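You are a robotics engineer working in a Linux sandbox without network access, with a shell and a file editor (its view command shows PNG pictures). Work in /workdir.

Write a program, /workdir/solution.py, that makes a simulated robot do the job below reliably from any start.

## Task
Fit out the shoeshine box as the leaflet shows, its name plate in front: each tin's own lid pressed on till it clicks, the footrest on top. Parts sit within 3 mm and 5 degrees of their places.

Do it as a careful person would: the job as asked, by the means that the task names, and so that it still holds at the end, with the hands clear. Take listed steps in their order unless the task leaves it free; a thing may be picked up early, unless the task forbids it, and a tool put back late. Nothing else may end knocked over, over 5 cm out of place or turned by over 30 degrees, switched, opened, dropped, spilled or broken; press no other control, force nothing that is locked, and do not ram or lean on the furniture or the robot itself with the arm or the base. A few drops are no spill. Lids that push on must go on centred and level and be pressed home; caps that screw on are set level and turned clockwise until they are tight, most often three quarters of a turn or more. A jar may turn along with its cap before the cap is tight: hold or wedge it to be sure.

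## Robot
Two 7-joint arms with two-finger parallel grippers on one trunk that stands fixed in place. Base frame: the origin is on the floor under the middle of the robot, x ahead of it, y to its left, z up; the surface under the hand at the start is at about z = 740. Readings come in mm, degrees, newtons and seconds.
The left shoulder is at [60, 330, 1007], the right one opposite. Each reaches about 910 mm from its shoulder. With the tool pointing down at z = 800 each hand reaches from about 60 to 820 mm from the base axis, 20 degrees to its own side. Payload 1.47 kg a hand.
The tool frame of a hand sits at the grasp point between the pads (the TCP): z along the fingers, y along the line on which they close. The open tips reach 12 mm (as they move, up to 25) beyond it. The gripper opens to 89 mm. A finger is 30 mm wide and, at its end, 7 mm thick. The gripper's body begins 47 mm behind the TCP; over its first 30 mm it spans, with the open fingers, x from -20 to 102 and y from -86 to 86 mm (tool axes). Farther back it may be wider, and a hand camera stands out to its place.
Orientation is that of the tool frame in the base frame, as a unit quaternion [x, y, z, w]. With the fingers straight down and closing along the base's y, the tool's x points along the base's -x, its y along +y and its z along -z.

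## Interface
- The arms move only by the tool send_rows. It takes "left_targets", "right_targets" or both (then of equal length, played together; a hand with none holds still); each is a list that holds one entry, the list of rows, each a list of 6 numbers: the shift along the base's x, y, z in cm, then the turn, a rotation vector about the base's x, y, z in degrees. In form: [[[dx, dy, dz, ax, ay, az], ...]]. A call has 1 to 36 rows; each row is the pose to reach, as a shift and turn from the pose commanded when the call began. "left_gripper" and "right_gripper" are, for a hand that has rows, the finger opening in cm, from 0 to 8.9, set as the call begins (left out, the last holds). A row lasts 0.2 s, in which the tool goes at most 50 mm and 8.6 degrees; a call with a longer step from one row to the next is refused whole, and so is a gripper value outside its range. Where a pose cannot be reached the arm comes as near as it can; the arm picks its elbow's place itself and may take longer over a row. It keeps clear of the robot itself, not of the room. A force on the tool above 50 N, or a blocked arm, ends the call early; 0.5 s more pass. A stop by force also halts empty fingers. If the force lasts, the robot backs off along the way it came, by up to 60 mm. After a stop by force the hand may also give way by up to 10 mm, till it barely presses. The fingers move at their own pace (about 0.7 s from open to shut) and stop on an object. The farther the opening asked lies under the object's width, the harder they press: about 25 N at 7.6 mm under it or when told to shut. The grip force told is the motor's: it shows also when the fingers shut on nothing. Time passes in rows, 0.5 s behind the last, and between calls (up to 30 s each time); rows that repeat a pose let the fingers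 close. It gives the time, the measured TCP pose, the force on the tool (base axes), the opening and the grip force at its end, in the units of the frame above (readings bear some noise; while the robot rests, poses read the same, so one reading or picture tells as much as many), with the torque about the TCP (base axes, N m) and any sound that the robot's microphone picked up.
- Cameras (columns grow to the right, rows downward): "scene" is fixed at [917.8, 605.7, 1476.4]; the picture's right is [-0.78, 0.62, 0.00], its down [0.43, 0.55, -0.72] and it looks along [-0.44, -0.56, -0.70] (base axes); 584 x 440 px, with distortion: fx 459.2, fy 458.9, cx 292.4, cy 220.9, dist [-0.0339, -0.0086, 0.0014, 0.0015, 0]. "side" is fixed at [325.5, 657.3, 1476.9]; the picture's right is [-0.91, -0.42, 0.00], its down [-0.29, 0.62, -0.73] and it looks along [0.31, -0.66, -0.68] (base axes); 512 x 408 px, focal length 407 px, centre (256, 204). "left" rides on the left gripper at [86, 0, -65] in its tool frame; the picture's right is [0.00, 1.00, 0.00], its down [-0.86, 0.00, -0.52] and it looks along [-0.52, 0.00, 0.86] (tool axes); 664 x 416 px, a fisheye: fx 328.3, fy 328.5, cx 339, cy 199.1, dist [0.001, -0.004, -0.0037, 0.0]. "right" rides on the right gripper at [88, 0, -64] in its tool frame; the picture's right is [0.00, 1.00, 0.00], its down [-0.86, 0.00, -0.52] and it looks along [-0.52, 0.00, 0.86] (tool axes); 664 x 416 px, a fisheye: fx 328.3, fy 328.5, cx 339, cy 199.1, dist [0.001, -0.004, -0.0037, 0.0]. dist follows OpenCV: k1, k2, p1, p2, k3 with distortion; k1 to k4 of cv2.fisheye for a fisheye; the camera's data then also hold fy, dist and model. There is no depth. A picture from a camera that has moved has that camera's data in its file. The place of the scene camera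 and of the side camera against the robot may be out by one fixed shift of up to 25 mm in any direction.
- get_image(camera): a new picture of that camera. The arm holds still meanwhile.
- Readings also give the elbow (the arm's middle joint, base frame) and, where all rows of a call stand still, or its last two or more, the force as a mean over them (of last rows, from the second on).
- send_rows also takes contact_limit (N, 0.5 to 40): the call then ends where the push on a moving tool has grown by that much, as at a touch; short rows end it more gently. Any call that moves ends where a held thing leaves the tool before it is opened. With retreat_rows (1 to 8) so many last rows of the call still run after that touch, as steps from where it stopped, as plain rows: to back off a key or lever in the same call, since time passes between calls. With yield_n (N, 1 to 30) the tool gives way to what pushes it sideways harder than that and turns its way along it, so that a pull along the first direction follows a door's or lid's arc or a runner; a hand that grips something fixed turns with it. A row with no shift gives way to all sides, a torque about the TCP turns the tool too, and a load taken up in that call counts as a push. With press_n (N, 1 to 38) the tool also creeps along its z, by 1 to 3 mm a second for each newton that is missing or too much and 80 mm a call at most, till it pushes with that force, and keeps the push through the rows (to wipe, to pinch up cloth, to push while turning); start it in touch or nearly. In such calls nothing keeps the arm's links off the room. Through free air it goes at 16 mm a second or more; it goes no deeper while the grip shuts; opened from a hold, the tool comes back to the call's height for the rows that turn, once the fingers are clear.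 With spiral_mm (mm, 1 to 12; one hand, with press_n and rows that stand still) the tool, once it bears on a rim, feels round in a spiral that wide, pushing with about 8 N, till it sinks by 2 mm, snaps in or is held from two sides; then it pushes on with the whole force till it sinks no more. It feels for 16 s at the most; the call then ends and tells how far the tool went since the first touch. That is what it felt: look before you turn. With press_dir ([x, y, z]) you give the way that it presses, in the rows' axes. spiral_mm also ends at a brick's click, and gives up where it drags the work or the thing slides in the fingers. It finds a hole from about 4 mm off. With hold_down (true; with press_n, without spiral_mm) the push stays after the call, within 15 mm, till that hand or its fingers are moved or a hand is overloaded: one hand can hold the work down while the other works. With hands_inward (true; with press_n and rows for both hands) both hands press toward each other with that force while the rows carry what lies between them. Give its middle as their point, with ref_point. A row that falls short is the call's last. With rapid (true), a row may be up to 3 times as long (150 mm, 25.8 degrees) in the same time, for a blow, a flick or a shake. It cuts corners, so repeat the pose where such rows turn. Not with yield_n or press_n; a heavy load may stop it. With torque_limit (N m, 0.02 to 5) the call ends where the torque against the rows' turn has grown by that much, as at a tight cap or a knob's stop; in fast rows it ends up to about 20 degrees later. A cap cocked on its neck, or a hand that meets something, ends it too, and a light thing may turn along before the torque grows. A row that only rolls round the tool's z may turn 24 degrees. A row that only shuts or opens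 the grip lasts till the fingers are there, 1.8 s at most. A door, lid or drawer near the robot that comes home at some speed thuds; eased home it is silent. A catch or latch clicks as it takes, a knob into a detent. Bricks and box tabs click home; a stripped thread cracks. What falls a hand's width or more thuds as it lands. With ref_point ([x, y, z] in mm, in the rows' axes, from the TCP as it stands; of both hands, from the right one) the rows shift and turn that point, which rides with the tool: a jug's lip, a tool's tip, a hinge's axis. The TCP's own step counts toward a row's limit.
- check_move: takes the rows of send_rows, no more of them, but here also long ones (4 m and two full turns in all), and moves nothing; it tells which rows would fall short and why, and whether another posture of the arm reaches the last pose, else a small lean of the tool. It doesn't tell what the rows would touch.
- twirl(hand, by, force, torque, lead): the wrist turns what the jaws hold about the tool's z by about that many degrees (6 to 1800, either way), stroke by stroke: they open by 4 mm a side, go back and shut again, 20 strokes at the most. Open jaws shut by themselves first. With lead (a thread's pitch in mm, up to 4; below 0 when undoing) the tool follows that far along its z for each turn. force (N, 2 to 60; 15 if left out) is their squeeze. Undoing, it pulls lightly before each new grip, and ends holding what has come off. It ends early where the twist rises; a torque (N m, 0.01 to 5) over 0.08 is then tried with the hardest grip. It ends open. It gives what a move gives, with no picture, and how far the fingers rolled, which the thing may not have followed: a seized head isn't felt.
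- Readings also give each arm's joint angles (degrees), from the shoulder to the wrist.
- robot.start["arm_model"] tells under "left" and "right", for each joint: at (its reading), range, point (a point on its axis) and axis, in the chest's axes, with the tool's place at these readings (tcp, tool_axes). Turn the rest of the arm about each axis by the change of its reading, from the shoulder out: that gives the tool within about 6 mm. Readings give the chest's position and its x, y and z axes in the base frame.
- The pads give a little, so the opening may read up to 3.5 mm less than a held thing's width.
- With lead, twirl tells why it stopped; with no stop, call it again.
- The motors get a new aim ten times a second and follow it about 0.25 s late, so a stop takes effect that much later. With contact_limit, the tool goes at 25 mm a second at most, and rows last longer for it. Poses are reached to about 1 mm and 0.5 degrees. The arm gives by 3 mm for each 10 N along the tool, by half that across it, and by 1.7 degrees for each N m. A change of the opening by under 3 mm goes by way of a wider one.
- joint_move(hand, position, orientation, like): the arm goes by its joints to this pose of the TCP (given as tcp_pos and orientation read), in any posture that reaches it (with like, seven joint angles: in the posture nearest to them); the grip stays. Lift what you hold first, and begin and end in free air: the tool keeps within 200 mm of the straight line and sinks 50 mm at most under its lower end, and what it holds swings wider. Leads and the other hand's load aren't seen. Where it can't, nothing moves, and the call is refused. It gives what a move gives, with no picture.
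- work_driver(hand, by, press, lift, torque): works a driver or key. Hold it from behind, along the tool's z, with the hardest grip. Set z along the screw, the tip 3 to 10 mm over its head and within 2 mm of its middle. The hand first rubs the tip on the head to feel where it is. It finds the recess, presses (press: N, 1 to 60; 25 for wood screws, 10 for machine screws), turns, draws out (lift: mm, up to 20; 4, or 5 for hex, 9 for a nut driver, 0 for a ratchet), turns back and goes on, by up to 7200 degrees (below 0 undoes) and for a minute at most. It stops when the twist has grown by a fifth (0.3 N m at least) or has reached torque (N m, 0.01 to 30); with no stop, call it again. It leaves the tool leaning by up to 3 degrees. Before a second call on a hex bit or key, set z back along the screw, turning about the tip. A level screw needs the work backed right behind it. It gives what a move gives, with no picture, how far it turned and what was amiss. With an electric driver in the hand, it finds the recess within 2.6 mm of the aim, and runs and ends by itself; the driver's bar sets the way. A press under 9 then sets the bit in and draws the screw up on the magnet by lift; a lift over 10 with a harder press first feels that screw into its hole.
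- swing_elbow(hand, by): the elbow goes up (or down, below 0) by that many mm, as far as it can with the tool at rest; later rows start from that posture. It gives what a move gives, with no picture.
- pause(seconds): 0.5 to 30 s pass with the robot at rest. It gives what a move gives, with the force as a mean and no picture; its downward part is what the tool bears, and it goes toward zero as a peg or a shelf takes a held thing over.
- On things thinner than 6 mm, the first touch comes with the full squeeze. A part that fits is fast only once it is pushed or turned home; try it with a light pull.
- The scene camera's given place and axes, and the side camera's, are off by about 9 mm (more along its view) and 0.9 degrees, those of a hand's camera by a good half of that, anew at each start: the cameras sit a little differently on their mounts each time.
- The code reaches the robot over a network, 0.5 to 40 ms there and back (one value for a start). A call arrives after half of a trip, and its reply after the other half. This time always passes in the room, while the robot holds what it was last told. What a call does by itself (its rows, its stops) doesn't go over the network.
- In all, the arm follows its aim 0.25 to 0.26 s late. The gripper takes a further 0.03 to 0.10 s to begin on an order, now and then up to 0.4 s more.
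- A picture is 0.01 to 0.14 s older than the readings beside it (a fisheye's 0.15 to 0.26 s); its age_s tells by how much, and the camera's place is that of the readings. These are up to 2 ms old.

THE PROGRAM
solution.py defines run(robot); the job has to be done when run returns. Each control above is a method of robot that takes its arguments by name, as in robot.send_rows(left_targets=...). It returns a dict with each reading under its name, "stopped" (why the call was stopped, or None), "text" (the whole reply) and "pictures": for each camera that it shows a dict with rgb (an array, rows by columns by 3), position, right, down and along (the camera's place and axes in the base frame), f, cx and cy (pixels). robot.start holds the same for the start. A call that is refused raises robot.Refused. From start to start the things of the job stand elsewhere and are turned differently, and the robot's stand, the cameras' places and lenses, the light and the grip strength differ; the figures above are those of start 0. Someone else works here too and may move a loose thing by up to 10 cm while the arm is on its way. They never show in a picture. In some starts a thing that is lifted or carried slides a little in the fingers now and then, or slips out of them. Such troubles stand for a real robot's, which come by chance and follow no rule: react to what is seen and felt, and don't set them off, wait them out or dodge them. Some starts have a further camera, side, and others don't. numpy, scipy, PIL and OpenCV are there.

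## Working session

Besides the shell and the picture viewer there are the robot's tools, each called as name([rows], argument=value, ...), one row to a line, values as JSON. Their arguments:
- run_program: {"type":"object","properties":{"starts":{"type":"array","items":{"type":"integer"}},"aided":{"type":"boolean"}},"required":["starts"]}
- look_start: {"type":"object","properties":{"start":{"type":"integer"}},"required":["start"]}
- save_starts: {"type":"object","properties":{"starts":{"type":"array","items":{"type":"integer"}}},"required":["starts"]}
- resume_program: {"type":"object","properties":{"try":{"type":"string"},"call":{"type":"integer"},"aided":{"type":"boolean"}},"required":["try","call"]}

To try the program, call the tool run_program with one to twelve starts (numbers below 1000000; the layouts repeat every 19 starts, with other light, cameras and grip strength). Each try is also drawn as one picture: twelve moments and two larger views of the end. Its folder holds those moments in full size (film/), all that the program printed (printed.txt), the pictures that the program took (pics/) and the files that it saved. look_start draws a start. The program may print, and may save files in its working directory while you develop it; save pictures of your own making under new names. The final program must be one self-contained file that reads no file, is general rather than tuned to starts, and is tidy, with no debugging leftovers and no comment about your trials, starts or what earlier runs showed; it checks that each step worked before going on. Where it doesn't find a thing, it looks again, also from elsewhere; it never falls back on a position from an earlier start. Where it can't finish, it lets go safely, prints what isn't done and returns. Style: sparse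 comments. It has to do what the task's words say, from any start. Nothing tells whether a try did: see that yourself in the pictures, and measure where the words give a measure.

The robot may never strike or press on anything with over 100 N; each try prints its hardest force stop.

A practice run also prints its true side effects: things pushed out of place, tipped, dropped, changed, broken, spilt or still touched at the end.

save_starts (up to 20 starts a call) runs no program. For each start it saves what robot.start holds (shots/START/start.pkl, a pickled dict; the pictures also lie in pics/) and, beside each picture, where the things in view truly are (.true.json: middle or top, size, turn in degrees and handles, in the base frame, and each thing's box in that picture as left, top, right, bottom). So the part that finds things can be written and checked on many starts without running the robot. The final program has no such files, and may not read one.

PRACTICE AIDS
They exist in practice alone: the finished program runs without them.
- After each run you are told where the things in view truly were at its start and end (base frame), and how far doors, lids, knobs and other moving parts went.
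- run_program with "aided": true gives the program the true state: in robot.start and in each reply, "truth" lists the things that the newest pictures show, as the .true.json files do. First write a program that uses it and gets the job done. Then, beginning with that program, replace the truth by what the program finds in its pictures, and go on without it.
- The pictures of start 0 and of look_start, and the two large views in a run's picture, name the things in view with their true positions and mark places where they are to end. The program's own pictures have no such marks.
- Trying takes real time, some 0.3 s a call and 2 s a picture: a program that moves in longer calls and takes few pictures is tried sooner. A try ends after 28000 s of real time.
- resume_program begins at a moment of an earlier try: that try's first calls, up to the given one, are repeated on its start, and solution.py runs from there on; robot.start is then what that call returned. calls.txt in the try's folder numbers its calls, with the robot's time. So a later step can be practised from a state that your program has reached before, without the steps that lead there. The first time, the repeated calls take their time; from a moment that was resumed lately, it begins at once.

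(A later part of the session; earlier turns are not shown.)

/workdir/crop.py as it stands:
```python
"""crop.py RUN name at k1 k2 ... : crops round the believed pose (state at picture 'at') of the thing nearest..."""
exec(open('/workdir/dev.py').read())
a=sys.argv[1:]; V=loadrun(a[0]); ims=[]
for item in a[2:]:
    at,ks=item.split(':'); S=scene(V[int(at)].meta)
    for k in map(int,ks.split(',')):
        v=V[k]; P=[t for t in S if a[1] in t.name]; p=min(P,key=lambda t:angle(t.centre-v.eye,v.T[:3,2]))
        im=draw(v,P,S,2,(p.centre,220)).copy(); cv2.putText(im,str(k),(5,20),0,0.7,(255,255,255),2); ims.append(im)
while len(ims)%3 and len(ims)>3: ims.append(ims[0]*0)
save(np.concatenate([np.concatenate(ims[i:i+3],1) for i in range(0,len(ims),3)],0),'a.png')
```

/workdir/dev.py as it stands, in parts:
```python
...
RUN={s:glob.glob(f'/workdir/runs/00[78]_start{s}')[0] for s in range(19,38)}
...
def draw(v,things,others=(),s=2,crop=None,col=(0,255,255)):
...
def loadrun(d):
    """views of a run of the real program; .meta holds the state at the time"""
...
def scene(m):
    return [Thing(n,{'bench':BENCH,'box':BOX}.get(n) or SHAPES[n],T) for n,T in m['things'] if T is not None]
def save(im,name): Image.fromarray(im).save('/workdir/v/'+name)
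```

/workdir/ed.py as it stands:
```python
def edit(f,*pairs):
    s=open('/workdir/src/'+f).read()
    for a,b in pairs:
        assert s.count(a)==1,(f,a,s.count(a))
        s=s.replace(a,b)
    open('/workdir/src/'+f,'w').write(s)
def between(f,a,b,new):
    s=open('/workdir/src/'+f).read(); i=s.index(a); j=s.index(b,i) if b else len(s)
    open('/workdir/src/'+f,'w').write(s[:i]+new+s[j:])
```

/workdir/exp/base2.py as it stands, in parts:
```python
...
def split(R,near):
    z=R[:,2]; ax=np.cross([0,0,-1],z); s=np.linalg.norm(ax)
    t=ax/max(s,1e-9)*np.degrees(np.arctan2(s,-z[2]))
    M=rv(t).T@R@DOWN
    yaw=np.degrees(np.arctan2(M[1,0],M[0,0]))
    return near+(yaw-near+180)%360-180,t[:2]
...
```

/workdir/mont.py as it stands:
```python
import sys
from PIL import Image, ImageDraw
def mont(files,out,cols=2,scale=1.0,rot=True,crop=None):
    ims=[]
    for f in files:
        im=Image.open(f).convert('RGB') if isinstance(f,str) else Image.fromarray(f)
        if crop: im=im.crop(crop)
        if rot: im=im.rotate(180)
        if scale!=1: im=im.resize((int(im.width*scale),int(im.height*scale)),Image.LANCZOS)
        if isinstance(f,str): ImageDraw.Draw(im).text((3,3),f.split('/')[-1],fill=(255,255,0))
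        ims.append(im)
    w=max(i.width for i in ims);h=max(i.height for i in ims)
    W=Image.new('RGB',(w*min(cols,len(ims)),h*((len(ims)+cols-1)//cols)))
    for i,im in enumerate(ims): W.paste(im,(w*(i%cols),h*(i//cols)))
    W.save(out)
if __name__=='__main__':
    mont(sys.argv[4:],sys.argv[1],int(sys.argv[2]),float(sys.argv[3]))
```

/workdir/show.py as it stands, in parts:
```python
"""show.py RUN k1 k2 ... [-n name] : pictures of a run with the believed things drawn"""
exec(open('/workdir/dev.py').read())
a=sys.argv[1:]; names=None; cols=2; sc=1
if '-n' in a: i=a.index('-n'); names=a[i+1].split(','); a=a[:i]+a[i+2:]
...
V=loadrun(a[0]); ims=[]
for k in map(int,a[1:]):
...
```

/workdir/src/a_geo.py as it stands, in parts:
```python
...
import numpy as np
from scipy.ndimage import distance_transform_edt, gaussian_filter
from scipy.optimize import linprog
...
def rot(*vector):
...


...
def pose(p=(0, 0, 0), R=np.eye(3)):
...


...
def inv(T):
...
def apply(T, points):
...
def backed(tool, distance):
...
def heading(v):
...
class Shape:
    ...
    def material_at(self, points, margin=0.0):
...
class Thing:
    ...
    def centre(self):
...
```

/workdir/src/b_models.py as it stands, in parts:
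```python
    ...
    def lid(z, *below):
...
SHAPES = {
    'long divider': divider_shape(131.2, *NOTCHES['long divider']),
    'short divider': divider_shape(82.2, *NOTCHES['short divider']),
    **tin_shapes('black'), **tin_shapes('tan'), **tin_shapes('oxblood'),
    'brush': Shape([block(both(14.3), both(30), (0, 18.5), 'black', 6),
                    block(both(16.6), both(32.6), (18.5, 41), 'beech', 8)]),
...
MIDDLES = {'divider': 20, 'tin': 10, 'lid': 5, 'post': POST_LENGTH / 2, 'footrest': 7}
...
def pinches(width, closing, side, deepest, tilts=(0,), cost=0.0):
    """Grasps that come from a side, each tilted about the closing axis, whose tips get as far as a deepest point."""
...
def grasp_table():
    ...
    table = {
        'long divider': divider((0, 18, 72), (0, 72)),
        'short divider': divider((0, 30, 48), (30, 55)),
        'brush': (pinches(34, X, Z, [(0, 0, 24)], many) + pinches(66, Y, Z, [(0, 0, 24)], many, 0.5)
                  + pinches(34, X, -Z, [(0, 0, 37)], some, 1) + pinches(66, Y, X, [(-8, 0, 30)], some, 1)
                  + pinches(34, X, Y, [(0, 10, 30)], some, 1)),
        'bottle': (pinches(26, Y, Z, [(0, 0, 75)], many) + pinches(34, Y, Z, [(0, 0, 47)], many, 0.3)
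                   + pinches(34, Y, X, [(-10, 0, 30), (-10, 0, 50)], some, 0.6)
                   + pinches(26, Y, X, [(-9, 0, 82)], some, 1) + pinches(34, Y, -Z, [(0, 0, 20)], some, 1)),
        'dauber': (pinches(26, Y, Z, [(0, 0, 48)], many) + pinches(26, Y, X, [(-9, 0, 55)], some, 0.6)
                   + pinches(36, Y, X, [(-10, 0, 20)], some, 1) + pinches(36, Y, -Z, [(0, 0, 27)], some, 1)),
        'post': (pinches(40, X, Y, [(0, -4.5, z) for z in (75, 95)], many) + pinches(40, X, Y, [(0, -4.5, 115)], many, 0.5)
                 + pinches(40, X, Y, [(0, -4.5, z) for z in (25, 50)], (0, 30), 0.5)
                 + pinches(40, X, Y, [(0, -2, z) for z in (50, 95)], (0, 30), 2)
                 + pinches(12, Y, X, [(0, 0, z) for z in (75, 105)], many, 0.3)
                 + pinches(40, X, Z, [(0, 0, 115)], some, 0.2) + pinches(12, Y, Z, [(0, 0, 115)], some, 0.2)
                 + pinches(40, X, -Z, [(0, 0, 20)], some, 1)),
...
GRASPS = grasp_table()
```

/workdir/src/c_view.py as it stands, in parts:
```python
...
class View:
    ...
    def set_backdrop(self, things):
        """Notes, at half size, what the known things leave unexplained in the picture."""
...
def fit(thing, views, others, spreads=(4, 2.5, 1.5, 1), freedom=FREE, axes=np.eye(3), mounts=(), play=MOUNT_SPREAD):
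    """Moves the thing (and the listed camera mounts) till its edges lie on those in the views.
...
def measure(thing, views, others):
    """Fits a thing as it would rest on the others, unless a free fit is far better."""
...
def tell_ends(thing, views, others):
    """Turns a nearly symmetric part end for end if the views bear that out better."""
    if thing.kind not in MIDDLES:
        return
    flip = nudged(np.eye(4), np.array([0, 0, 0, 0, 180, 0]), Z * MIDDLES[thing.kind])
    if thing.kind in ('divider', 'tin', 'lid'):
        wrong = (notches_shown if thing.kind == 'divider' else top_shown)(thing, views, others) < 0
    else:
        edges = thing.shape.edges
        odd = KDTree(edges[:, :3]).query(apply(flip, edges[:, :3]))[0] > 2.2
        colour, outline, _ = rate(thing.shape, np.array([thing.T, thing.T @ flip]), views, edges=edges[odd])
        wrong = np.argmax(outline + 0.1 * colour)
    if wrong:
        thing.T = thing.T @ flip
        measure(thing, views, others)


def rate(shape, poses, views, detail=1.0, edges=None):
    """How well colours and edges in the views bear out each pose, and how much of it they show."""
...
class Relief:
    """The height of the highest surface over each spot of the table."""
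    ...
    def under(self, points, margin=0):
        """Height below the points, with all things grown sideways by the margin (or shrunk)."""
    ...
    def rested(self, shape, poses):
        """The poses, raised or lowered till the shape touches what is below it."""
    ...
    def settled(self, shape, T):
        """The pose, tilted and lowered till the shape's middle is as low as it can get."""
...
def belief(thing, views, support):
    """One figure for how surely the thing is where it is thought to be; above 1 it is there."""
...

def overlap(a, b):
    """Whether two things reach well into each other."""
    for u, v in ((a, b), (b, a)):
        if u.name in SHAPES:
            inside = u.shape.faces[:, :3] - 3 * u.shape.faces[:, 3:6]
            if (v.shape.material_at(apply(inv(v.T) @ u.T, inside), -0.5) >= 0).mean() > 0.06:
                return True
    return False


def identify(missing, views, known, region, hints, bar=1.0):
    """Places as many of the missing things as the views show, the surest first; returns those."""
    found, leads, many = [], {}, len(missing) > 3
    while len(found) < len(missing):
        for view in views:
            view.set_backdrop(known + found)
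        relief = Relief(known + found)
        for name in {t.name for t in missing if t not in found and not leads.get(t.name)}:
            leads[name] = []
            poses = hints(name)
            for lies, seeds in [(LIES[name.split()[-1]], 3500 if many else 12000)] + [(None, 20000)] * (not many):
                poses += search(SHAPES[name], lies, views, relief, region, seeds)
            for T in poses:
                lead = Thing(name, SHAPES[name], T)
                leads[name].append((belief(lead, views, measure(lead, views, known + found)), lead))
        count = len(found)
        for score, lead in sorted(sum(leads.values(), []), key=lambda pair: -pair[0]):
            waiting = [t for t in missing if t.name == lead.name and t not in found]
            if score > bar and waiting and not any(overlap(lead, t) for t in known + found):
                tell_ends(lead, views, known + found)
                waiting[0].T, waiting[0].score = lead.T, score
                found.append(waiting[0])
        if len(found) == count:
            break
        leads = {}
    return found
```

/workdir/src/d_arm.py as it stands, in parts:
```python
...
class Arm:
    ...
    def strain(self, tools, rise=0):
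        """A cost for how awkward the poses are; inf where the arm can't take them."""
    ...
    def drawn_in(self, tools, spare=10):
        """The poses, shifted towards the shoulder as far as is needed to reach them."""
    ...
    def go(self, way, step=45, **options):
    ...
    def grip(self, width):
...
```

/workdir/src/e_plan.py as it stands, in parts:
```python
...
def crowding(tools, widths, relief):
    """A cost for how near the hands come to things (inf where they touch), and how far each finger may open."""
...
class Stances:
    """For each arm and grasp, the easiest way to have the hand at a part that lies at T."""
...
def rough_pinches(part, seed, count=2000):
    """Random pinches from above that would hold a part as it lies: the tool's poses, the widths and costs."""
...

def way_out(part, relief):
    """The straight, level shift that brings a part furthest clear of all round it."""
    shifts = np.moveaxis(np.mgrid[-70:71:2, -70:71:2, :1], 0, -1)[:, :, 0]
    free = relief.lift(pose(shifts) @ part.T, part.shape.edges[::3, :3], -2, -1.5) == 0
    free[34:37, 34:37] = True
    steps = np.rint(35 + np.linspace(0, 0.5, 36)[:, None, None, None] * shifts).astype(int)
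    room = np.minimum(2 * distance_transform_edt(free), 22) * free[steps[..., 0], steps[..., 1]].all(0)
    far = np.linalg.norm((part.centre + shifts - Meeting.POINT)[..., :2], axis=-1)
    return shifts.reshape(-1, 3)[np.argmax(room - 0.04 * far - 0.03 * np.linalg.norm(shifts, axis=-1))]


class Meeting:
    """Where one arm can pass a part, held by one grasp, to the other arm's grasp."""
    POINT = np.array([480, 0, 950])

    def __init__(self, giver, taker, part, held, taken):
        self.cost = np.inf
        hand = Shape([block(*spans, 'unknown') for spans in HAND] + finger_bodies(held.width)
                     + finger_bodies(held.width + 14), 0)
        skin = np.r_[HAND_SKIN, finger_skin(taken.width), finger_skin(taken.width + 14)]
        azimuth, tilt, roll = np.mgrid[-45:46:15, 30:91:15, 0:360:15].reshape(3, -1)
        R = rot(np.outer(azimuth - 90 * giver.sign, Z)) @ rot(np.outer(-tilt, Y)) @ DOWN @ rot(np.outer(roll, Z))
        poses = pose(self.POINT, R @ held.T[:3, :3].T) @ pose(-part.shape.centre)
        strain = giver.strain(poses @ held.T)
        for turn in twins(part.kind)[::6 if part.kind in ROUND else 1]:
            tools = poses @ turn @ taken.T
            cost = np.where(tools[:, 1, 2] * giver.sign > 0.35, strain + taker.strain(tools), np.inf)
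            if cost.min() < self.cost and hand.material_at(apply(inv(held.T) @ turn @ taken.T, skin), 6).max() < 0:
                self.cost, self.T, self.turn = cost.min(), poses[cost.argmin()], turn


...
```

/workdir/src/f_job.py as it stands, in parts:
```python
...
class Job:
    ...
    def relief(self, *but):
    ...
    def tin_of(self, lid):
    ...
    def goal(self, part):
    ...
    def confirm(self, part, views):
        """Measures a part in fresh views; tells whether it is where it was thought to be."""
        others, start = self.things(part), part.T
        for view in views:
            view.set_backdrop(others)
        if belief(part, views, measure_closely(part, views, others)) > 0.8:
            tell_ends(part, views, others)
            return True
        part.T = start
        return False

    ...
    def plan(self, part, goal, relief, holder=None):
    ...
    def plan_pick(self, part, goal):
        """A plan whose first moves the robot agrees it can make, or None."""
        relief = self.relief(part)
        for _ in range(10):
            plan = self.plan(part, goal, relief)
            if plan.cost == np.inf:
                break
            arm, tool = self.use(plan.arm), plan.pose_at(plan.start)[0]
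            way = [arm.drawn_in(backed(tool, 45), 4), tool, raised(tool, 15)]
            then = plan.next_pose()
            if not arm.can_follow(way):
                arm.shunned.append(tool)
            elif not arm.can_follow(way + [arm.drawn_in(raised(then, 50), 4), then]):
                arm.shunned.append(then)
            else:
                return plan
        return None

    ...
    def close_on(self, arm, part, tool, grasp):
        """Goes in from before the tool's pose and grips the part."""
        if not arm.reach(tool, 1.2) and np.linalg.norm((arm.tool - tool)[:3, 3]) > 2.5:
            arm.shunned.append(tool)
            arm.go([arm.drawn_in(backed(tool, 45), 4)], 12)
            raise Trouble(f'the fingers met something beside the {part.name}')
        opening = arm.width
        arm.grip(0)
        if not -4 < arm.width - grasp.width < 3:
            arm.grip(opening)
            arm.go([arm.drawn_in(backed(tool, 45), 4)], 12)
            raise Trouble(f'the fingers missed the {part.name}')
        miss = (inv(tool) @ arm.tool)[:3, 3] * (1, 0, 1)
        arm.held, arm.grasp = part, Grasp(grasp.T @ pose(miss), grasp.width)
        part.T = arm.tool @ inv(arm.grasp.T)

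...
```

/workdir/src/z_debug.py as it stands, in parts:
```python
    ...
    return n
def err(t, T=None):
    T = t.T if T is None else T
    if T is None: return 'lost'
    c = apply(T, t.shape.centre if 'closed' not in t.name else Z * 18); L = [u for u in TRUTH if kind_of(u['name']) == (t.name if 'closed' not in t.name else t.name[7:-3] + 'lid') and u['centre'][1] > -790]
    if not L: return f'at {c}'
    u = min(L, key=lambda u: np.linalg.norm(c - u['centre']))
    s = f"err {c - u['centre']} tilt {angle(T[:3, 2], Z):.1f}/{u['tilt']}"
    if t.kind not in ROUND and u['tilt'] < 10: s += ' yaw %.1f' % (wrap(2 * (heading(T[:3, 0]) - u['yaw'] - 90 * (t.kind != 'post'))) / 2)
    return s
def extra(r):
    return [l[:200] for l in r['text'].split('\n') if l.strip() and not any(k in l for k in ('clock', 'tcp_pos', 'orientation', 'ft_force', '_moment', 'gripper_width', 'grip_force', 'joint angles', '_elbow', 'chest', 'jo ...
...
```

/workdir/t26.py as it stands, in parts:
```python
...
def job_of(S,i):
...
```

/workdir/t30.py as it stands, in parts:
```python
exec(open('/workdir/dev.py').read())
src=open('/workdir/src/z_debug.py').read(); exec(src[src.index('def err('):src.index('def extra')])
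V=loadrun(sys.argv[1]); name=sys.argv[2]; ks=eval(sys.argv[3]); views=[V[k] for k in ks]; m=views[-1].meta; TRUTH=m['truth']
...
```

```bash
cd /workdir && cat ed.py && cat > /tmp/e1.py <<'E'
from ed import *
edit('b_models.py',("pinches(26, Y, X, [(-9, 0, 82)], some, 1) +","pinches(26, Y, X, [(-9, 0, 82)], cost=1) +"))
edit('f_job.py',("""            arm.grip(opening)
            arm.go([arm.drawn_in(backed(tool, 45), 4)], 12)
""","""            arm.shunned.append(tool)
            arm.grip(opening)
            arm.go([arm.drawn_in(backed(tool, 45), 4)], 12)
"""))
E
PYTHONPATH=. python3 /tmp/e1.py; OMP_NUM_THREADS=1 python3 crop.py 024_start77 "long divider" 38:35,36,37; OMP_NUM_THREADS=1 python3 show.py 024_start77 26 27 28 -n xx >/dev/null 2>&1; OMP_NUM_THREADS=1 python3 crop.py 024_start77 "long divider" 38:35,36,37
```

```text
def edit(f,*pairs):
    s=open('/workdir/src/'+f).read()
    for a,b in pairs:
        assert s.count(a)==1,(f,a,s.count(a))
        s=s.replace(a,b)
    open('/workdir/src/'+f,'w').write(s)
def between(f,a,b,new):
    s=open('/workdir/src/'+f).read(); i=s.index(a); j=s.index(b,i) if b else len(s)
    open('/workdir/src/'+f,'w').write(s[:i]+new+s[j:])
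```

View /workdir/v/a.png

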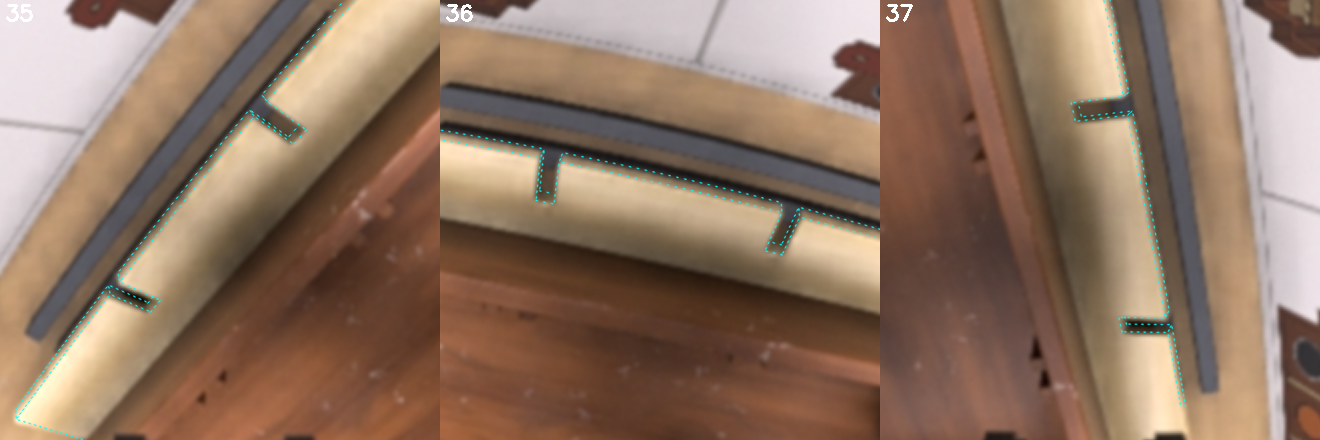

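```bash
cd /workdir && grep -A4 "DRAG" runs/0*/log.txt | cut -c1-190 | head -40; sed -n 225,250p runs/024_start78/log.txt | cut -c1-200
```

```text
runs/019_start66/log.txt:  DRAG tan tin True [  0. -12.   0.]
runs/019_start66/log.txt-== tan tin pic 106 call 397 t 1094
runs/019_start66/log.txt-  box 2 views 0.76 moved [ 0.1 -0.3] err [-0.3  0.1 -0. ] tilt 0.0/0 yaw 0.1
runs/019_start66/log.txt- seat tan tin False support 0.58 0.65 off [3.8 0. ] err [-1.  -1.2  0.1] tilt 0.0/0
runs/019_start66/log.txt- confirm True belief 1.67 support 0.74 err [-0.7  0.4  0.1] tilt 0.0/0
--
runs/019_start66/log.txt:  DRAG tan tin False [0. 0. 0.]
runs/019_start66/log.txt- HOPELESS there is no way to take hold of the tan tin pic 486 call 1560
runs/019_start66/log.txt-== oxblood lid pic 487 call 1560 t 3766
runs/019_start66/log.txt- confirm True belief 1.93 support 0.82 err [-0.2  0.  -0. ] tilt 0.0/0
runs/019_start66/log.txt- plan right cost 0.7 w 51.4 gap 7.0 at [ 0.   0.  24.4] tilt 0>0 az 45 wrist [214.  38.   7.] [ 99.  51. -19.] goal
--
runs/022_start63/log.txt:  DRAG tan lid False [0. 0. 0.]
runs/022_start63/log.txt-Traceback (most recent call last):
runs/022_start63/log.txt-  File "solution.py", line 1986, in run
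runs/022_start63/log.txt-    _run(Spy(robot))
runs/022_start63/log.txt-    ~~~~^^^^^^^^^^^^
--
runs/024_start77/log.txt:  DRAG long divider False [0. 0. 0.]
runs/024_start77/log.txt- HOPELESS there is no way to take hold of the long divider pic 37 call 97
runs/024_start77/log.txt-== short divider pic 38 call 97 t 611
runs/024_start77/log.txt- confirm True belief 1.45 support 0.70 err [ 0.5 -0.2 -0. ] tilt 0.0/0 yaw 0.1
runs/024_start77/log.txt- plan right cost 0.1 w 6 gap 7.0 at [ 0.  30.  48.7] tilt 0>0 az 0 wrist [23. 66. 73.] [125.  49.  11.] goal
   snap in send_rows 623
  pushed True [-0.6 -0.4 -0.6] calls 2
  set_down True [ 0.7 -0.5 -0.4] calls 1
== closed black tin pic 182 call 626 t 1615
  box 3 views 0.69 moved [-0.3 -0. ] err [-0.3 -0.4 -0. ] tilt 0.0/0 yaw 0.0
 seat closed black tin True support 0.68 0.70 off [1. 0.] err [-0.5  0.1 -0. ] tilt 0.0/0
== tan lid pic 185 call 632 t 1624
 confirm True belief 2.03 support 0.72 err [-0.2 -0.1 -0. ] tilt 0.0/0
 plan right cost 0.5 w 51.4 gap 7.0 at [ 0.   0.  24.4] tilt 0>0 az 45 wrist [280.  38. -17.] [184.  41. -28.] goal
  gripped 51.8 hover support 0.79 call 644
 STAGED tan lid [ 568. -184.  822.] box [ 617. -167.]
 TROUBLE the tan lid slipped out of the fingers call 648 pic 188
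 LOST tan lid last fit 0.79 pic 188 call 648
  MISSING tan lid
  MISSING tan lid
  found tan lid 0.90 [ 569. -182.  777.] err [1.  4.2 1.4] tilt 18.2/34
  MISSING tan lid
  MISSING tan lid
  found tan lid 0.94 [ 570. -182.  779.] err [1.7 3.7 3.1] tilt 12.0/34
  MISSING tan lid
 HOPELESS the tan lid is nowhere to be seen pic 229 call 742
== review pic 230 call 742
  box 6 views 0.68 moved [0.2 0. ] err [-0.1 -0.3 -0. ] tilt 0.0/0 yaw 0.1
 seat short divider True support 0.73 0.75 off [0.3 0.1] err [-0.4  0.4 -0. ] tilt 0.0/0 yaw -0.0
 seat tan lid True support 0.40 0.41 off [0.8 0. ] err [ 5.9 17.7 -1. ] tilt 0.0/34
 seat closed black tin True support 0.58 0.60 off [1.2 0. ] err [-0.3 -0.3 -0. ] tilt 0.0/0
```

```bash
cd /workdir && cat > /tmp/t2.py <<'E'
exec(open('/workdir/dev.py').read())
V=loadrun('024_start78'); ims=[]
for k in (189,190,191,207,208,209):
    v=V[k]; c=np.array([568,-186,776.]); im=draw(v,[],[],3,(c,220)).copy(); cv2.putText(im,str(k),(5,20),0,0.7,(255,255,255),2); ims.append(im)
    print(k,np.linalg.norm(v.eye-c).round(), [ (u['name'],u['centre'],u['tilt']) for u in v.meta['truth'] if 'tan' in u['name']])
save(np.concatenate([np.concatenate(ims[i:i+3],1) for i in range(0,len(ims),3)],0),'a.png')
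E
OMP_NUM_THREADS=1 python3 /tmp/t2.py
```

```text
189 266.0 [('small tan polish tin', [574.0, -168.0, 767.0], 0), ('small tan polish lid', [568.0, -186.0, 776.0], 34)]
190 266.0 [('small tan polish tin', [574.0, -168.0, 767.0], 0), ('small tan polish lid', [568.0, -186.0, 776.0], 34)]
191 265.0 [('small tan polish tin', [574.0, -168.0, 767.0], 0), ('small tan polish lid', [568.0, -186.0, 776.0], 34)]
207 480.0 [('small tan polish tin', [574.0, -168.0, 767.0], 0), ('small tan polish lid', [568.0, -186.0, 776.0], 34)]
208 551.0 [('small tan polish tin', [574.0, -168.0, 767.0], 0), ('small tan polish lid', [568.0, -186.0, 776.0], 34)]
209 503.0 [('small tan polish tin', [574.0, -168.0, 767.0], 0), ('small tan polish lid', [568.0, -186.0, 776.0], 34)]
```

View /workdir/v/a.png

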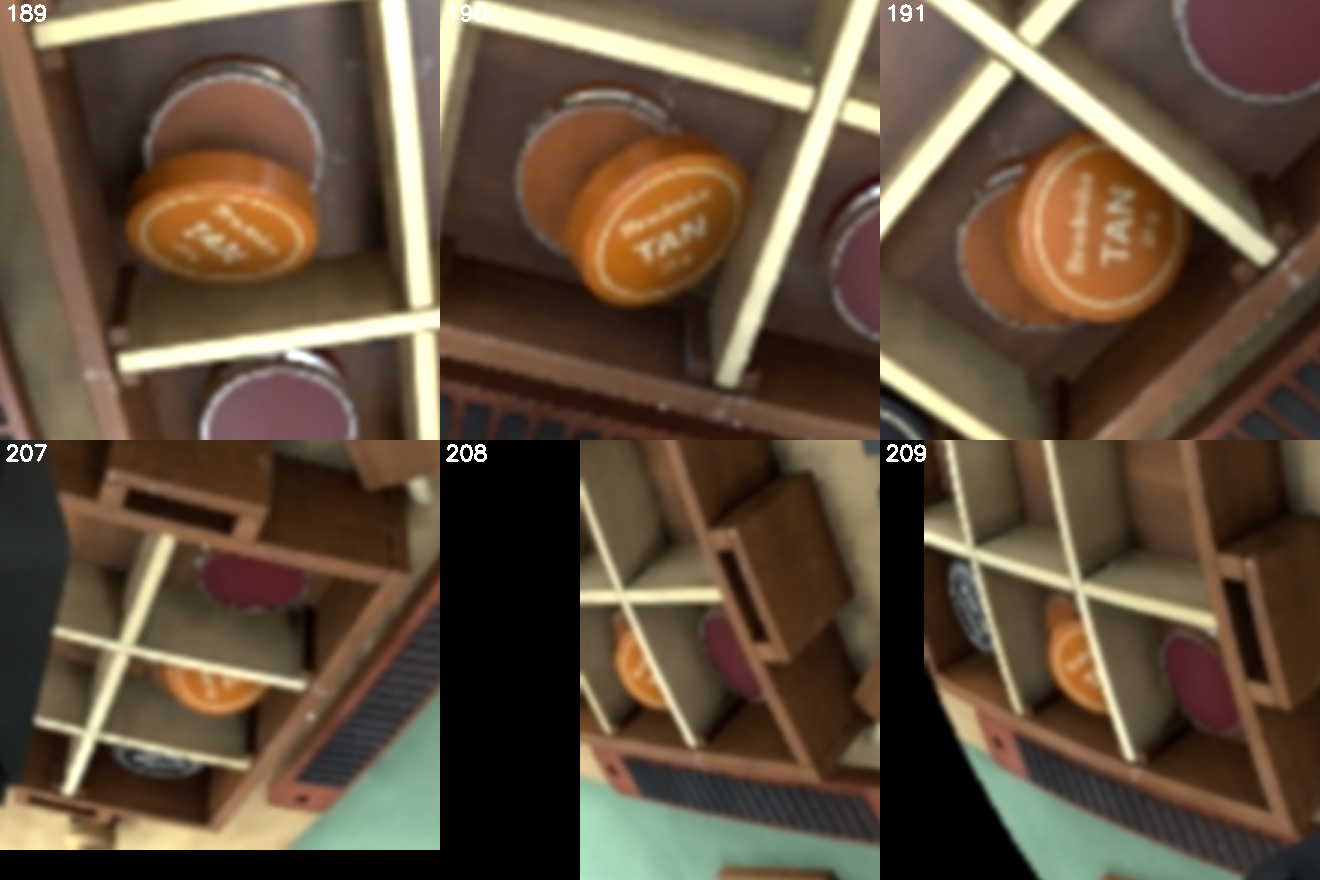

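```bash
cd /workdir && OMP_NUM_THREADS=1 python3 t30.py 024_start78 "tan lid" "189,190,191"; cat > /tmp/t3.py <<'E'
exec(open('/workdir/dev.py').read())
src=open('/workdir/src/z_debug.py').read(); exec(src[src.index('def err('):src.index('def extra')])
V=loadrun('024_start78'); views=[V[k] for k in (189,190,191)]; m=views[-1].meta; TRUTH=m['truth']; S=scene(m)
for v in views: v.set_backdrop(S)
best=[]
for az in range(0,360,15):
    R=rot(0,0,az)@rot(34,0,0); p=Thing('tan lid',SHAPES['tan lid'],pose(np.array([568,-186,776.])-R@Z*5,R))
    s=fit(p,views,S,(3,2,1.5,1)); best.append((s,az,p))
s,az,p=max(best,key=lambda b:b[0]); print(s,az,err(p),belief(p,views,s),np.ravel(rate(p.shape,p.T[None],views)),[o.name for o in S if overlap(p,o)])
R=Relief(S); print('rested',R.rested(p.shape,p.T[None])[0][:3,3]-p.T[:3,3]); T=R.settled(p.shape,p.T); print('settled',err(p,T))
print(measure(p,views,S),err(p))
save(np.concatenate([draw(v,[p],S,3,(p.centre,220)) for v in views],1),'a.png')
E
OMP_NUM_THREADS=1 python3 /tmp/t3.py
```

```text
lead err [-0.06  0.87  0.46] tilt 34.5/34 [0.59 0.4  2.9 ]
   measure 0.48 b 1.19 err [0.08 0.76 1.04] tilt 34.4/34 [0.6  0.41 2.9 ] ['tan tin']
   closely 0.48 b 1.19 err [0.08 0.76 1.04] tilt 34.4/34 [0.6  0.41 2.9 ] ['tan tin']
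lead err [1.47 0.15 6.69] tilt 152.4/34 [0.47 0.35 2.93]
   measure 0.57 b 1.39 err [0.08 0.61 1.37] tilt 147.1/34 [0.5  0.51 2.94] ['tan tin']
   closely 0.57 b 1.39 err [0.08 0.61 1.37] tilt 147.1/34 [0.5  0.51 2.94] ['tan tin']
lead err [1.08 4.32 2.48] tilt 11.1/34 [0.49 0.31 2.98]
   measure 0.39 b 0.88 err [1.04 3.97 1.41] tilt 18.0/34 [0.34 0.31 2.98] ['tan tin']
   closely 0.56 b 1.23 err [0.07 0.75 1.01] tilt 34.1/34 [0.52 0.4  2.97] ['tan tin']
6.266152381896973
0.6901193782905886 345 err [0.09 0.72 0.99] tilt 34.2/34 1.3321871353532129 [0.38 0.41 2.95] ['tan tin']
rested [ 0.   0.  -0.9]
settled err [0.09 0.72 0.36] tilt 22.8/34
0.48434362826957944 err [0.09 0.73 1.05] tilt 34.2/34
```

```bash
cd /workdir && cat > /tmp/e1.py <<'E'
from ed import *
between('c_view.py','def overlap(a, b):','def identify(','''def overlap(a, b):
    """Whether two things reach well into each other; a tin may fill the hollow of a lid."""
    for u, v in ((a, b), (b, a)):
        if u.name in SHAPES and (u.kind, v.kind) != ('tin', 'lid'):
            points, depth = u.shape.faces[:, :3] - 3 * u.shape.faces[:, 3:6], 0.5
            if (u.kind, v.kind) == ('lid', 'tin'):
                points, depth = u.shape.surface, 2.5
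            if (v.shape.material_at(apply(inv(v.T) @ u.T, points), -depth) >= 0).mean() > 0.06:
                return True
    return False


''')
edit('c_view.py',('''            if score > bar and waiting and not any(overlap(lead, t) for t in known + found):
                tell_ends(lead, views, known + found)
                waiting[0].T''','''            if score > bar and waiting and tell_ends(lead, views, known + found):
                score = 0.1 + belief(lead, views, measure(lead, views, known + found))
            if score > bar and waiting and not any(overlap(lead, t) for t in known + found):
                waiting[0].T'''),
('''    """Turns a nearly symmetric part end for end if the views bear that out better."""
    if thing.kind not in MIDDLES:
        return
''','''    """Turns a nearly symmetric part end for end if the views bear that out better; tells whether it did."""
    if thing.kind not in MIDDLES:
        return False
'''),
('''        thing.T = thing.T @ flip
        measure(thing, views, others)
''','''        thing.T = thing.T @ flip
    return wrong
'''))
edit('f_job.py',('''            tell_ends(part, views, others)
            return True''','''            if tell_ends(part, views, others):
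                measure(part, views, others)
            return True'''))
E
PYTHONPATH=. python3 /tmp/e1.py; cat t27.py; cat > t31.py <<'E'
"""t31.py RUN 'k1,k2,k3' name... : identify with these parts taken as missing"""
exec(open('/workdir/dev.py').read())
src=open('/workdir/src/z_debug.py').read(); exec(src[src.index('def err('):src.index('def extra')])
V=loadrun(sys.argv[1]); views=[V[k] for k in eval(sys.argv[2])]; m=views[-1].meta; TRUTH=m['truth']
for name in sys.argv[3:]:
    S=[t for t in scene(m) if t.name!=name]; c=S[1].centre
    p=Thing(name,SHAPES[name]); f=identify([p],views,S,lambda q:np.linalg.norm((q-c)[:,:2],axis=1)<170,lambda n:[],bar=0.3)
    print(name,f and (round(p.score,2),err(p),p.centre))
E
OMP_NUM_THREADS=1 python3 t31.py 024_start78 189,190,191 "tan lid" "oxblood lid" "black lid"; OMP_NUM_THREADS=1 python3 t31.py 024_start78 170,171,172 "tan lid" "oxblood lid" "black lid"; grep -n "^==" runs/024_start78/log.txt | sed -n 40,56p
```

```text
exec(open('/workdir/t26.py').read().split("if __name__")[0])
rng=np.random.default_rng(int(sys.argv[1]))
for run,k,S,i,b in states(sys.argv[2:]):
    p=S[i]; job=job_of(S,i); rel=job.relief(p); a=p.centre; T0=p.T
    for n in range(6 if p.kind in('divider','post','footrest') else 2):
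        T=landing(p,rel,a,b,rng)
        if T is None: continue
        p.T=T; t=time.time(); st=Stances(job.arms,p,T,GRASPS[p.name],rel)
        if np.isfinite(st.cost).any(): print('ok'); continue
        tools, widths, cost = map(np.concatenate, zip(*(rough_pinches(p, seed) for seed in range(20))))
        crowd,gaps=crowding(tools,widths,rel); tot=np.array([a_.strain(tools,20)+cost+crowd for a_ in job.arms]); j=tot.min(0).argmin()
        sh=way_out(p,rel)
        print('rough' if np.isfinite(tot).any() else 'FAIL',run,k,p.name,(p.centre-job.box.T[:3,3]).round(),T[2,:3].round(2),'n',len(tools),np.isfinite(tot).any(0).sum(),'cost %.1f own %.1f crowd %.1f w %d'%(tot.min(),cost[j],crowd[j],widths[j]),'out',sh,'t %.1f'%(time.time()-t),flush=True)
    p.T=T0
tan lid (np.float64(1.27), 'err [0.11 0.74 1.13] tilt 34.3/34', array([ 568.11, -185.26,  777.13]))
oxblood lid []
black lid (np.float64(0.92), 'err [159.33 -57.94  10.31] tilt 111.2/0', array([ 734.33, -135.94,  785.31]))
tan lid []
oxblood lid []
black lid (np.float64(1.76), 'err [ 0.08 -0.08  0.18] tilt 3.0/3', array([ 549.08, -225.08,  803.18]))
314:== brush pic 275 call 879 t 2241
317:== dauber pic 278 call 885 t 2248
325:== review pic 285 call 913
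336:== dauber pic 291 call 925 t 2317
343:== dauber pic 296 call 945 t 2338
346:== bottle pic 299 call 951 t 2345
354:== review pic 306 call 977
366:== bottle pic 312 call 991 t 2407
373:== bottle pic 317 call 1018 t 2438
376:== review pic 320 call 1027
389:== post pic 326 call 1039 t 2478
398:== review pic 333 call 1063
411:== post pic 339 call 1075 t 2543
418:== post pic 344 call 1100 t 2576
421:== post pic 347 call 1106 t 2585
430:== review pic 354 call 1132
444:== post pic 360 call 1144 t 2651
```

```bash
cd /workdir && cat t26.py
```

```text
"""random landings: is there a plan?"""
exec(open('/workdir/dev.py').read())
class R:
    start=pickle.load(open('/workdir/shots/0/start.pkl','rb'))
def landing(p,rel,a,b,rng):
    for _ in range(50):
        t=rng.uniform(0,.25) if rng.random()<.5 else rng.random()
        c=a+(b-a)*t+rng.normal(0,28,3); L=LIES[p.kind]; lie=L[rng.integers(len(L))]
        if p.kind=='divider': lie=ON_X
        if p.kind=='post' : lie=ON_Y if rng.random()<.85 else ON_X
        if p.kind in('bottle','dauber') and rng.random()<.5: lie=L[1]
        yaw=rng.uniform(0,360) if p.kind not in ('divider','footrest') else rng.normal(0,15)
        T=rel.rested(p.shape,(pose(c,rot(0,0,yaw)@lie)@pose(-p.shape.centre))[None])[0]
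        for k in range(8):
            T0=T; T=rel.settled(p.shape,T)
            if angle(T0[2,:3],T[2,:3])<0.7: break
        else: continue
        q=Thing(p.name,p.shape,T)
        if angle(T[2,:3],lie[2])<50 and not any(overlap(q,o) for o in S if o is not p): return T
def states(runs):
  for run in runs:
    V=loadrun(run); M=pickle.load(open(glob.glob(f'/workdir/runs/{run}*')[0]+'/meta.pkl','rb')); seen=set()
    for k,m in enumerate(M):
        if m['held'] and not M[k-1]['held']:
            a,b=scene(M[k-1]),scene(m)
            if len(a)!=len(b): continue
            i=max([i for i,t in enumerate(a) if t.name==m['held']],key=lambda i:np.linalg.norm(a[i].centre-b[i].centre))
            yield run,k,a,i,b[i].centre
def job_of(S,i):
    job=Job(R); job.bench,job.box=S[:2]; seats=[s for st in STEPS for s in st]; job.seats={}
    for t in S[2:]:
        n=t.name.replace('closed ',''); C=[s for nm,s in seats if nm==n]
        job.seats[t]=min(C,key=lambda s:np.linalg.norm(apply(job.box.T,s[:3,3])-t.centre))
    job.fitted={t for t in S[2:] if t is not S[i] and offset(t,job.goal(t))[0]<4}
    return job
if __name__=='__main__':
  rng=np.random.default_rng(int(sys.argv[1])); out=[]
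  for run,k,S,i,b in states(sys.argv[2:]):
    p=S[i]; job=job_of(S,i); rel=job.relief(p); a=p.centre; T0=p.T
    for n in range(4):
        T=landing(p,rel,a,b,rng)
        if T is None: continue
        p.T=T; t=time.time(); plan=job.plan(p,job.goal(p),rel); res='ok'
        if plan.cost==np.inf:
            try: job.make_room(p,job.goal(p)); res='room'; job.aside=[]
            except Hopeless: res='FAIL'
        out.append((run,k,i,T,res))
        print(res,run,k,p.name,(p.centre-job.box.T[:3,3]).round(),T[2,:3].round(2),'cost %.1f start %s t %.1f'%(plan.cost,np.isfinite(plan.start.cost).any(),time.time()-t),flush=True)
    p.T=T0
  pickle.dump(out,open(f'/workdir/land{sys.argv[1]}.pkl','wb'))
```

```bash
cd /workdir && cat > /tmp/e1.py <<'E'
from ed import *
between('e_plan.py','def way_out(','class Meeting:','''def way_out(part, relief):
    """The straight, level shift that brings a part furthest clear of all round it."""
    lengthwise = heading(part.T[:3, np.ptp(part.shape.corners, axis=0).argmax()])
    steps = np.arange(0, 111, 2)[:, None]
    shifts = steps[..., None] * rot(np.outer(lengthwise + np.arange(0, 360, 10), Z))[:, :, 0]
    points = apply(part.T, part.shape.edges[::3, :3]) + shifts[..., None, :]
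    caught, *hemmed = (relief.under(points, margin) > points[..., 2] + 1.5 for margin in (-2, 3, 8, 16, 24))
    blocked = np.cumsum(caught.sum(-1) > caught[0].sum(-1), 0) > 0
    far = np.linalg.norm((part.centre + shifts - Meeting.POINT)[..., :2], axis=-1)
    return shifts.reshape(-1, 3)[np.argmin(np.mean(hemmed, (0, -1)) + 0.001 * far + 0.0007 * steps + 9 * blocked)]


''')
edit('a_geo.py',("from scipy.ndimage import distance_transform_edt, gaussian_filter","from scipy.ndimage import gaussian_filter"))
E
PYTHONPATH=. python3 /tmp/e1.py; grep -n distance_transform src/*.py; cat > t32.py <<'E'
exec(open('/workdir/t26.py').read().split("if __name__")[0])
def probe(job,p):
    rel=job.relief(p); t=time.time(); st=Stances(job.arms,p,p.T,GRASPS[p.name],rel)
    tools, widths, cost = map(np.concatenate, zip(*(rough_pinches(p, seed) for seed in range(20))))
    crowd,gaps=crowding(tools,widths,rel); tot=np.array([a_.strain(tools,20)+cost+crowd for a_ in job.arms]); j=tot.min(0).argmin()
    t=time.time(); sh=way_out(p,rel)
    print(p.name,p.centre.round(),'table %.1f'%st.cost.min(),'rough %.1f'%tot.min(),np.isfinite(tot).any(0).sum(),'out',sh,'t %.1f'%(time.time()-t)); return sh
if __name__=='__main__':
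    V=loadrun('024_start77'); S=scene(V[38].meta); i=[t.name for t in S].index('long divider'); job=job_of(S,i); p=S[i]
    p.T=pose(probe(job,p))@p.T; probe(job,p)
    V=loadrun('024_start78'); views=[V[k] for k in (189,190,191)]; S=scene(views[-1].meta); c=S[1].centre
    p=Thing('tan lid',SHAPES['tan lid']); identify([p],views,S,lambda q:np.linalg.norm((q-c)[:,:2],axis=1)<170,lambda n:[]); S.append(p)
    job=job_of(S,len(S)-1); probe(job,p); probe(job,job.tin_of(p)); plan=job.plan(p,job.goal(p),job.relief(p)); print(plan.cost,plan.grasp.T,plan.move)
E
OMP_NUM_THREADS=1 python3 t32.py
```

```text
long divider [ 727. -169.  759.] table inf rough inf 0 out [17.07 98.53  0.  ] t 0.2
long divider [744. -71. 759.] table inf rough 5.3 17 out [1.73 1.01 0.  ] t 0.1
tan lid [ 568. -185.  777.] table inf rough inf 0 out [-0.12  4.    0.  ] t 0.1
tan tin [ 574. -168.  767.] table inf rough 7.3 3 out [77.98  1.87  0.  ] t 0.1
inf [[-0.71  0.    0.71 -5.23]
 [ 0.    1.    0.    0.  ]
 [-0.71  0.   -0.71 28.45]
 [ 0.    0.    0.    1.  ]] <__main__.Stances object at 0x7fcc20df3ad0>
```

```bash
cd /workdir && cat > /tmp/e1.py <<'E'
from ed import *
between('e_plan.py','def way_out(','class Meeting:','''def way_out(part, relief):
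    """The straight shift, on the level or up a slope, that brings a part furthest clear of all round it."""
    lengthwise = heading(part.T[:3, np.ptp(part.shape.corners, axis=0).argmax()])
    steps = np.arange(0, 111, 2)[:, None]
    shifts = steps[..., None] * rot(np.outer(lengthwise + np.arange(0, 360, 10), Z))[:, :, 0]
    points = apply(part.T, part.shape.surface[::3]) + shifts[..., None, :]
    climb = np.maximum((relief.under(points, -2) - points[..., 2]).max(-1), 0)
    blocked = np.cumsum(np.diff(climb, axis=0, prepend=climb[:1]) > 4, 0) > 0
    hemmed = [relief.under(points, margin) > points[..., 2] + climb[..., None] + 1.5 for margin in (3, 8, 16, 24)]
    far = np.linalg.norm((part.centre + shifts - Meeting.POINT)[..., :2], axis=-1)
    cost = np.mean(hemmed, (0, -1)) + 0.001 * far + 0.0007 * steps + 0.015 * climb + 9 * blocked + (steps < 4)
    return shifts.reshape(-1, 3)[cost.argmin()]


''')
E
PYTHONPATH=. python3 /tmp/e1.py; OMP_NUM_THREADS=1 python3 t32.py
```

```text
long divider [ 727. -169.  759.] table inf rough inf 0 out [18.77  6.9   0.  ] t 0.2
long divider [ 745. -162.  759.] table inf rough inf 0 out [1.02 5.91 0.  ] t 0.2
tan lid [ 568. -185.  777.] table inf rough inf 0 out [2.48 3.14 0.  ] t 0.1
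tan tin [ 574. -168.  767.] table inf rough 7.3 3 out [-98.55  33.21   0.  ] t 0.1
inf [[-0.71  0.    0.71 -5.23]
 [ 0.    1.    0.    0.  ]
 [-0.71  0.   -0.71 28.45]
 [ 0.    0.    0.    1.  ]] <__main__.Stances object at 0x7feca95cfad0>
```

```bash
cd /workdir && cat > /tmp/e1.py <<'E'
from ed import *
edit('e_plan.py',(" + 0.015 * climb + 9 * blocked + (steps < 4)"," + 0.002 * climb + 9 * blocked + (steps < 4)"))
E
PYTHONPATH=. python3 /tmp/e1.py; OMP_NUM_THREADS=1 python3 t32.py; (OMP_NUM_THREADS=1 timeout 500 python3 t27.py 1 023_start70 023_start71 > o1.txt &  OMP_NUM_THREADS=1 timeout 500 python3 t27.py 2 023_start72 023_start73 > o2.txt; wait); cat o1.txt o2.txt | grep -c ok; cat o1.txt o2.txt | grep -v ok | cut -c1-200
```

```text
long divider [ 727. -169.  759.] table inf rough inf 0 out [-19.31  52.56   0.  ] t 0.2
long divider [ 707. -117.  759.] table inf rough 8.8 5 out [-110.     -0.33    0.  ] t 0.2
tan lid [ 568. -185.  777.] table inf rough inf 0 out [ 2.02 13.85  0.  ] t 0.1
tan tin [ 574. -168.  767.] table inf rough 7.3 3 out [-98.55  33.21   0.  ] t 0.2
inf [[-0.71  0.    0.71 -5.23]
 [ 0.    1.    0.    0.  ]
 [-0.71  0.   -0.71 28.45]
 [ 0.    0.    0.    1.  ]] <__main__.Stances object at 0x7fc22bdd7ad0>
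188
FAIL 023_start70 26 long divider [124.   1.  29.] [-0.85 -0.08 -0.51] n 5809 0 cost inf own 7.6 crowd inf w 41 out [-75.67  55.77   0.  ] t 4.1
rough 023_start70 34 short divider [ 105. -267.   11.] [-0.9  -0.    0.44] n 6079 7 cost 2.3 own 2.1 crowd 0.0 w 41 out [-3.11 25.81  0.  ] t 2.6
rough 023_start70 42 short divider [ 75. 254.   9.] [-0.98  0.03  0.19] n 5810 748 cost 1.8 own 1.5 crowd 0.0 w 41 out [34.    0.02  0.  ] t 2.9
rough 023_start70 42 short divider [117. 281.  14.] [-0.99  0.11 -0.11] n 5524 745 cost 1.6 own 1.3 crowd 0.0 w 41 out [-12.25 -31.72   0.  ] t 2.4
rough 023_start70 42 short divider [ 77. 344.   3.] [-1.  0.  0.] n 5846 56 cost 5.7 own 4.8 crowd 0.5 w 41 out [-2.78 -5.32  0.  ] t 2.2
FAIL 023_start70 50 black tin [-56. 108.  18.] [-0.  0. -1.] n 9441 0 cost inf own 1.0 crowd inf w 49 out [ 13.86 -11.48   0.  ] t 3.2
rough 023_start70 152 footrest [-121.   24.    8.] [0. 0. 1.] n 3949 100 cost 9.1 own 8.7 crowd 0.0 w 42 out [-29.94 105.85   0.  ] t 3.9
rough 023_start71 26 long divider [133.  36.  47.] [-0.99 -0.04 -0.13] n 5992 900 cost 1.5 own 1.3 crowd 0.0 w 41 out [-104.86   33.22    0.  ] t 3.6
rough 023_start71 34 short divider [  86. -235.    3.] [-1.  0.  0.] n 5846 243 cost 1.5 own 1.4 crowd 0.0 w 41 out [-5.93 -8.05  0.  ] t 2.7
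rough 023_start71 34 short divider [  97. -273.   10.] [-0.93  0.    0.37] n 5885 37 cost 2.2 own 1.7 crowd 0.0 w 41 out [-7.47 22.81  0.  ] t 2.9
rough 023_start71 42 short divider [133. 308.  13.] [-0.98  0.09 -0.16] n 5662 1 cost 7.8 own 6.4 crowd 0.5 w 41 out [-49.76 -74.99   0.  ] t 2.7
rough 023_start71 42 short divider [ 93. 362.  13.] [-0.97  0.06  0.23] n 5735 27 cost 6.4 own 6.1 crowd 0.0 w 41 out [  13.19 -109.21    0.  ] t 2.8
rough 023_start71 81 black lid [-29.  84.  28.] [-0.27 -0.27  0.93] n 5619 7 cost 7.0 own 4.1 crowd 2.5 w 51 out [-14.88   5.89   0.  ] t 2.6
rough 023_start72 26 long divider [113. -68.  10.] [-0.93 -0.    0.37] n 5958 10 cost 6.5 own 6.3 crowd 0.0 w 41 out [8.64 5.03 0.  ] t 3.9
rough 023_start72 26 long divider [ 63. -42.  43.] [-0.91 -0.19  0.38] n 5268 2259 cost 3.3 own 1.5 crowd 0.0 w 41 out [-45.62  14.91   0.  ] t 4.0
rough 023_start72 34 short divider [ 102. -342.   15.] [-0.93  0.06  0.36] n 5914 2497 cost 1.5 own 1.2 crowd 0.0 w 41 out [-14.31  86.83   0.  ] t 3.2
rough 023_start72 34 short divider [  80. -313.    9.] [-0.95  0.    0.3 ] n 5916 103 cost 3.0 own 2.2 crowd 0.0 w 41 out [10.33 59.1   0.  ] t 2.7
rough 023_start72 42 short divider [ 36. 162.  49.] [-0.88 -0.41 -0.24] n 4777 1804 cost 1.9 own 1.2 crowd 0.0 w 41 out [-88.54  42.     0.  ] t 2.5
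rough 023_start72 42 short divider [ 62. 247.   9.] [-0.95 -0.   -0.32] n 5972 37 cost 2.5 own 2.1 crowd 0.0 w 41 out [-9.29 19.94  0.  ] t 2.3
rough 023_start72 143 post [156. 242.   7.] [0.08 1.   0.  ] n 5907 41 cost 6.9 own 5.7 crowd 0.5 w 9 out [-14.22 -11.03   0.  ] t 2.6
rough 023_start72 143 post [173. 276.  10.] [0.   1.   0.05] n 5739 1 cost 6.3 own 5.9 crowd 0.0 w 43 out [ 0.63 33.99  0.  ] t 2.6
rough 023_start72 143 post [223. 251.  15.] [ 0.49  0.87 -0.  ] n 5914 86 cost 2.9 own 2.0 crowd 0.5 w 41 out [-93.46 -10.06   0.  ] t 2.5
rough 023_start72 151 footrest [-137.   18.    8.] [ 0.  0. -1.] n 6532 377 cost 3.6 own 2.7 crowd 0.5 w 42 out [-11.05 109.44   0.  ] t 4.0
rough 023_start73 26 long divider [117. -11.  43.] [-0.93  0.14 -0.35] n 5612 136 cost 5.3 own 4.2 crowd 0.0 w 41 out [-108.52   18.      0.  ] t 4.2
rough 023_start73 26 long divider [139.   3.  47.] [-0.99  0.03 -0.13] n 5831 270 cost 1.5 own 1.3 crowd 0.0 w 41 out [-104.46   27.44    0.  ] t 4.6
rough 023_start73 34 short divider [ 131. -302.   12.] [-0.87  0.   -0.49] n 6009 3 cost 3.6 own 3.4 crowd 0.0 w 39 out [-50.74  48.22   0.  ] t 2.9
rough 023_start73 34 short divider [ 36. -33.  11.] [-1.  0.  0.] n 5854 54 cost 5.4 own 2.8 crowd 2.5 w 41 out [ 7.35 24.94  0.  ] t 2.9
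rough 023_start73 42 short divider [116. 369.  15.] [-1.  0.  0.] n 5854 2952 cost 1.5 own 1.3 crowd 0.0 w 41 out [-67.78 -86.64   0.  ] t 3.2
rough 023_start73 42 short divider [ 68. 245.   9.] [-0.95  0.   -0.3 ] n 5912 48 cost 2.6 own 2.1 crowd 0.0 w 41 out [-12.43  20.53   0.  ] t 3.1
rough 023_start73 42 short divider [ 88. 301.   9.] [-0.95 -0.    0.32] n 5911 84 cost 3.1 own 2.0 crowd 0.0 w 41 out [ -1.   -43.99   0.  ] t 2.8
rough 023_start73 42 short divider [-32.  66.  34.] [-0.96  0.27 -0.02] n 4729 410 cost 5.2 own 4.7 crowd 0.0 w 41 out [-12.99  20.18   0.  ] t 3.0
rough 023_start73 162 footrest [-125.  -47.    8.] [0. 0. 1.] n 3953 90 cost 7.7 own 7.1 crowd 0.0 w 42 out [-21.72  97.61   0.  ] t 4.3
```

```bash
cd /workdir && cat > /tmp/e1.py <<'E'
from ed import *
edit('e_plan.py',("""    points = apply(part.T, part.shape.surface[::3]) + shifts[..., None, :]
""","""    points = apply(part.T, part.shape.surface[::3])
    points = points[relief.under(points, -1) < points[:, 2] + 5] + shifts[..., None, :]
"""))
E
PYTHONPATH=. python3 /tmp/e1.py; OMP_NUM_THREADS=1 python3 t32.py
```

```text
long divider [ 727. -169.  759.] table inf rough inf 0 out [17.07 98.53  0.  ] t 0.2
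long divider [744. -71. 759.] table inf rough 5.3 17 out [-2.56 -3.07  0.  ] t 0.2
tan lid [ 568. -185.  777.] table inf rough inf 0 out [ 2.02 13.85  0.  ] t 0.2
tan tin [ 574. -168.  767.] table inf rough 7.3 3 out [2.55 7.58 0.  ] t 0.2
inf [[-0.71  0.    0.71 -5.23]
 [ 0.    1.    0.    0.  ]
 [-0.71  0.   -0.71 28.45]
 [ 0.    0.    0.    1.  ]] <__main__.Stances object at 0x7f5c4195bad0>
```

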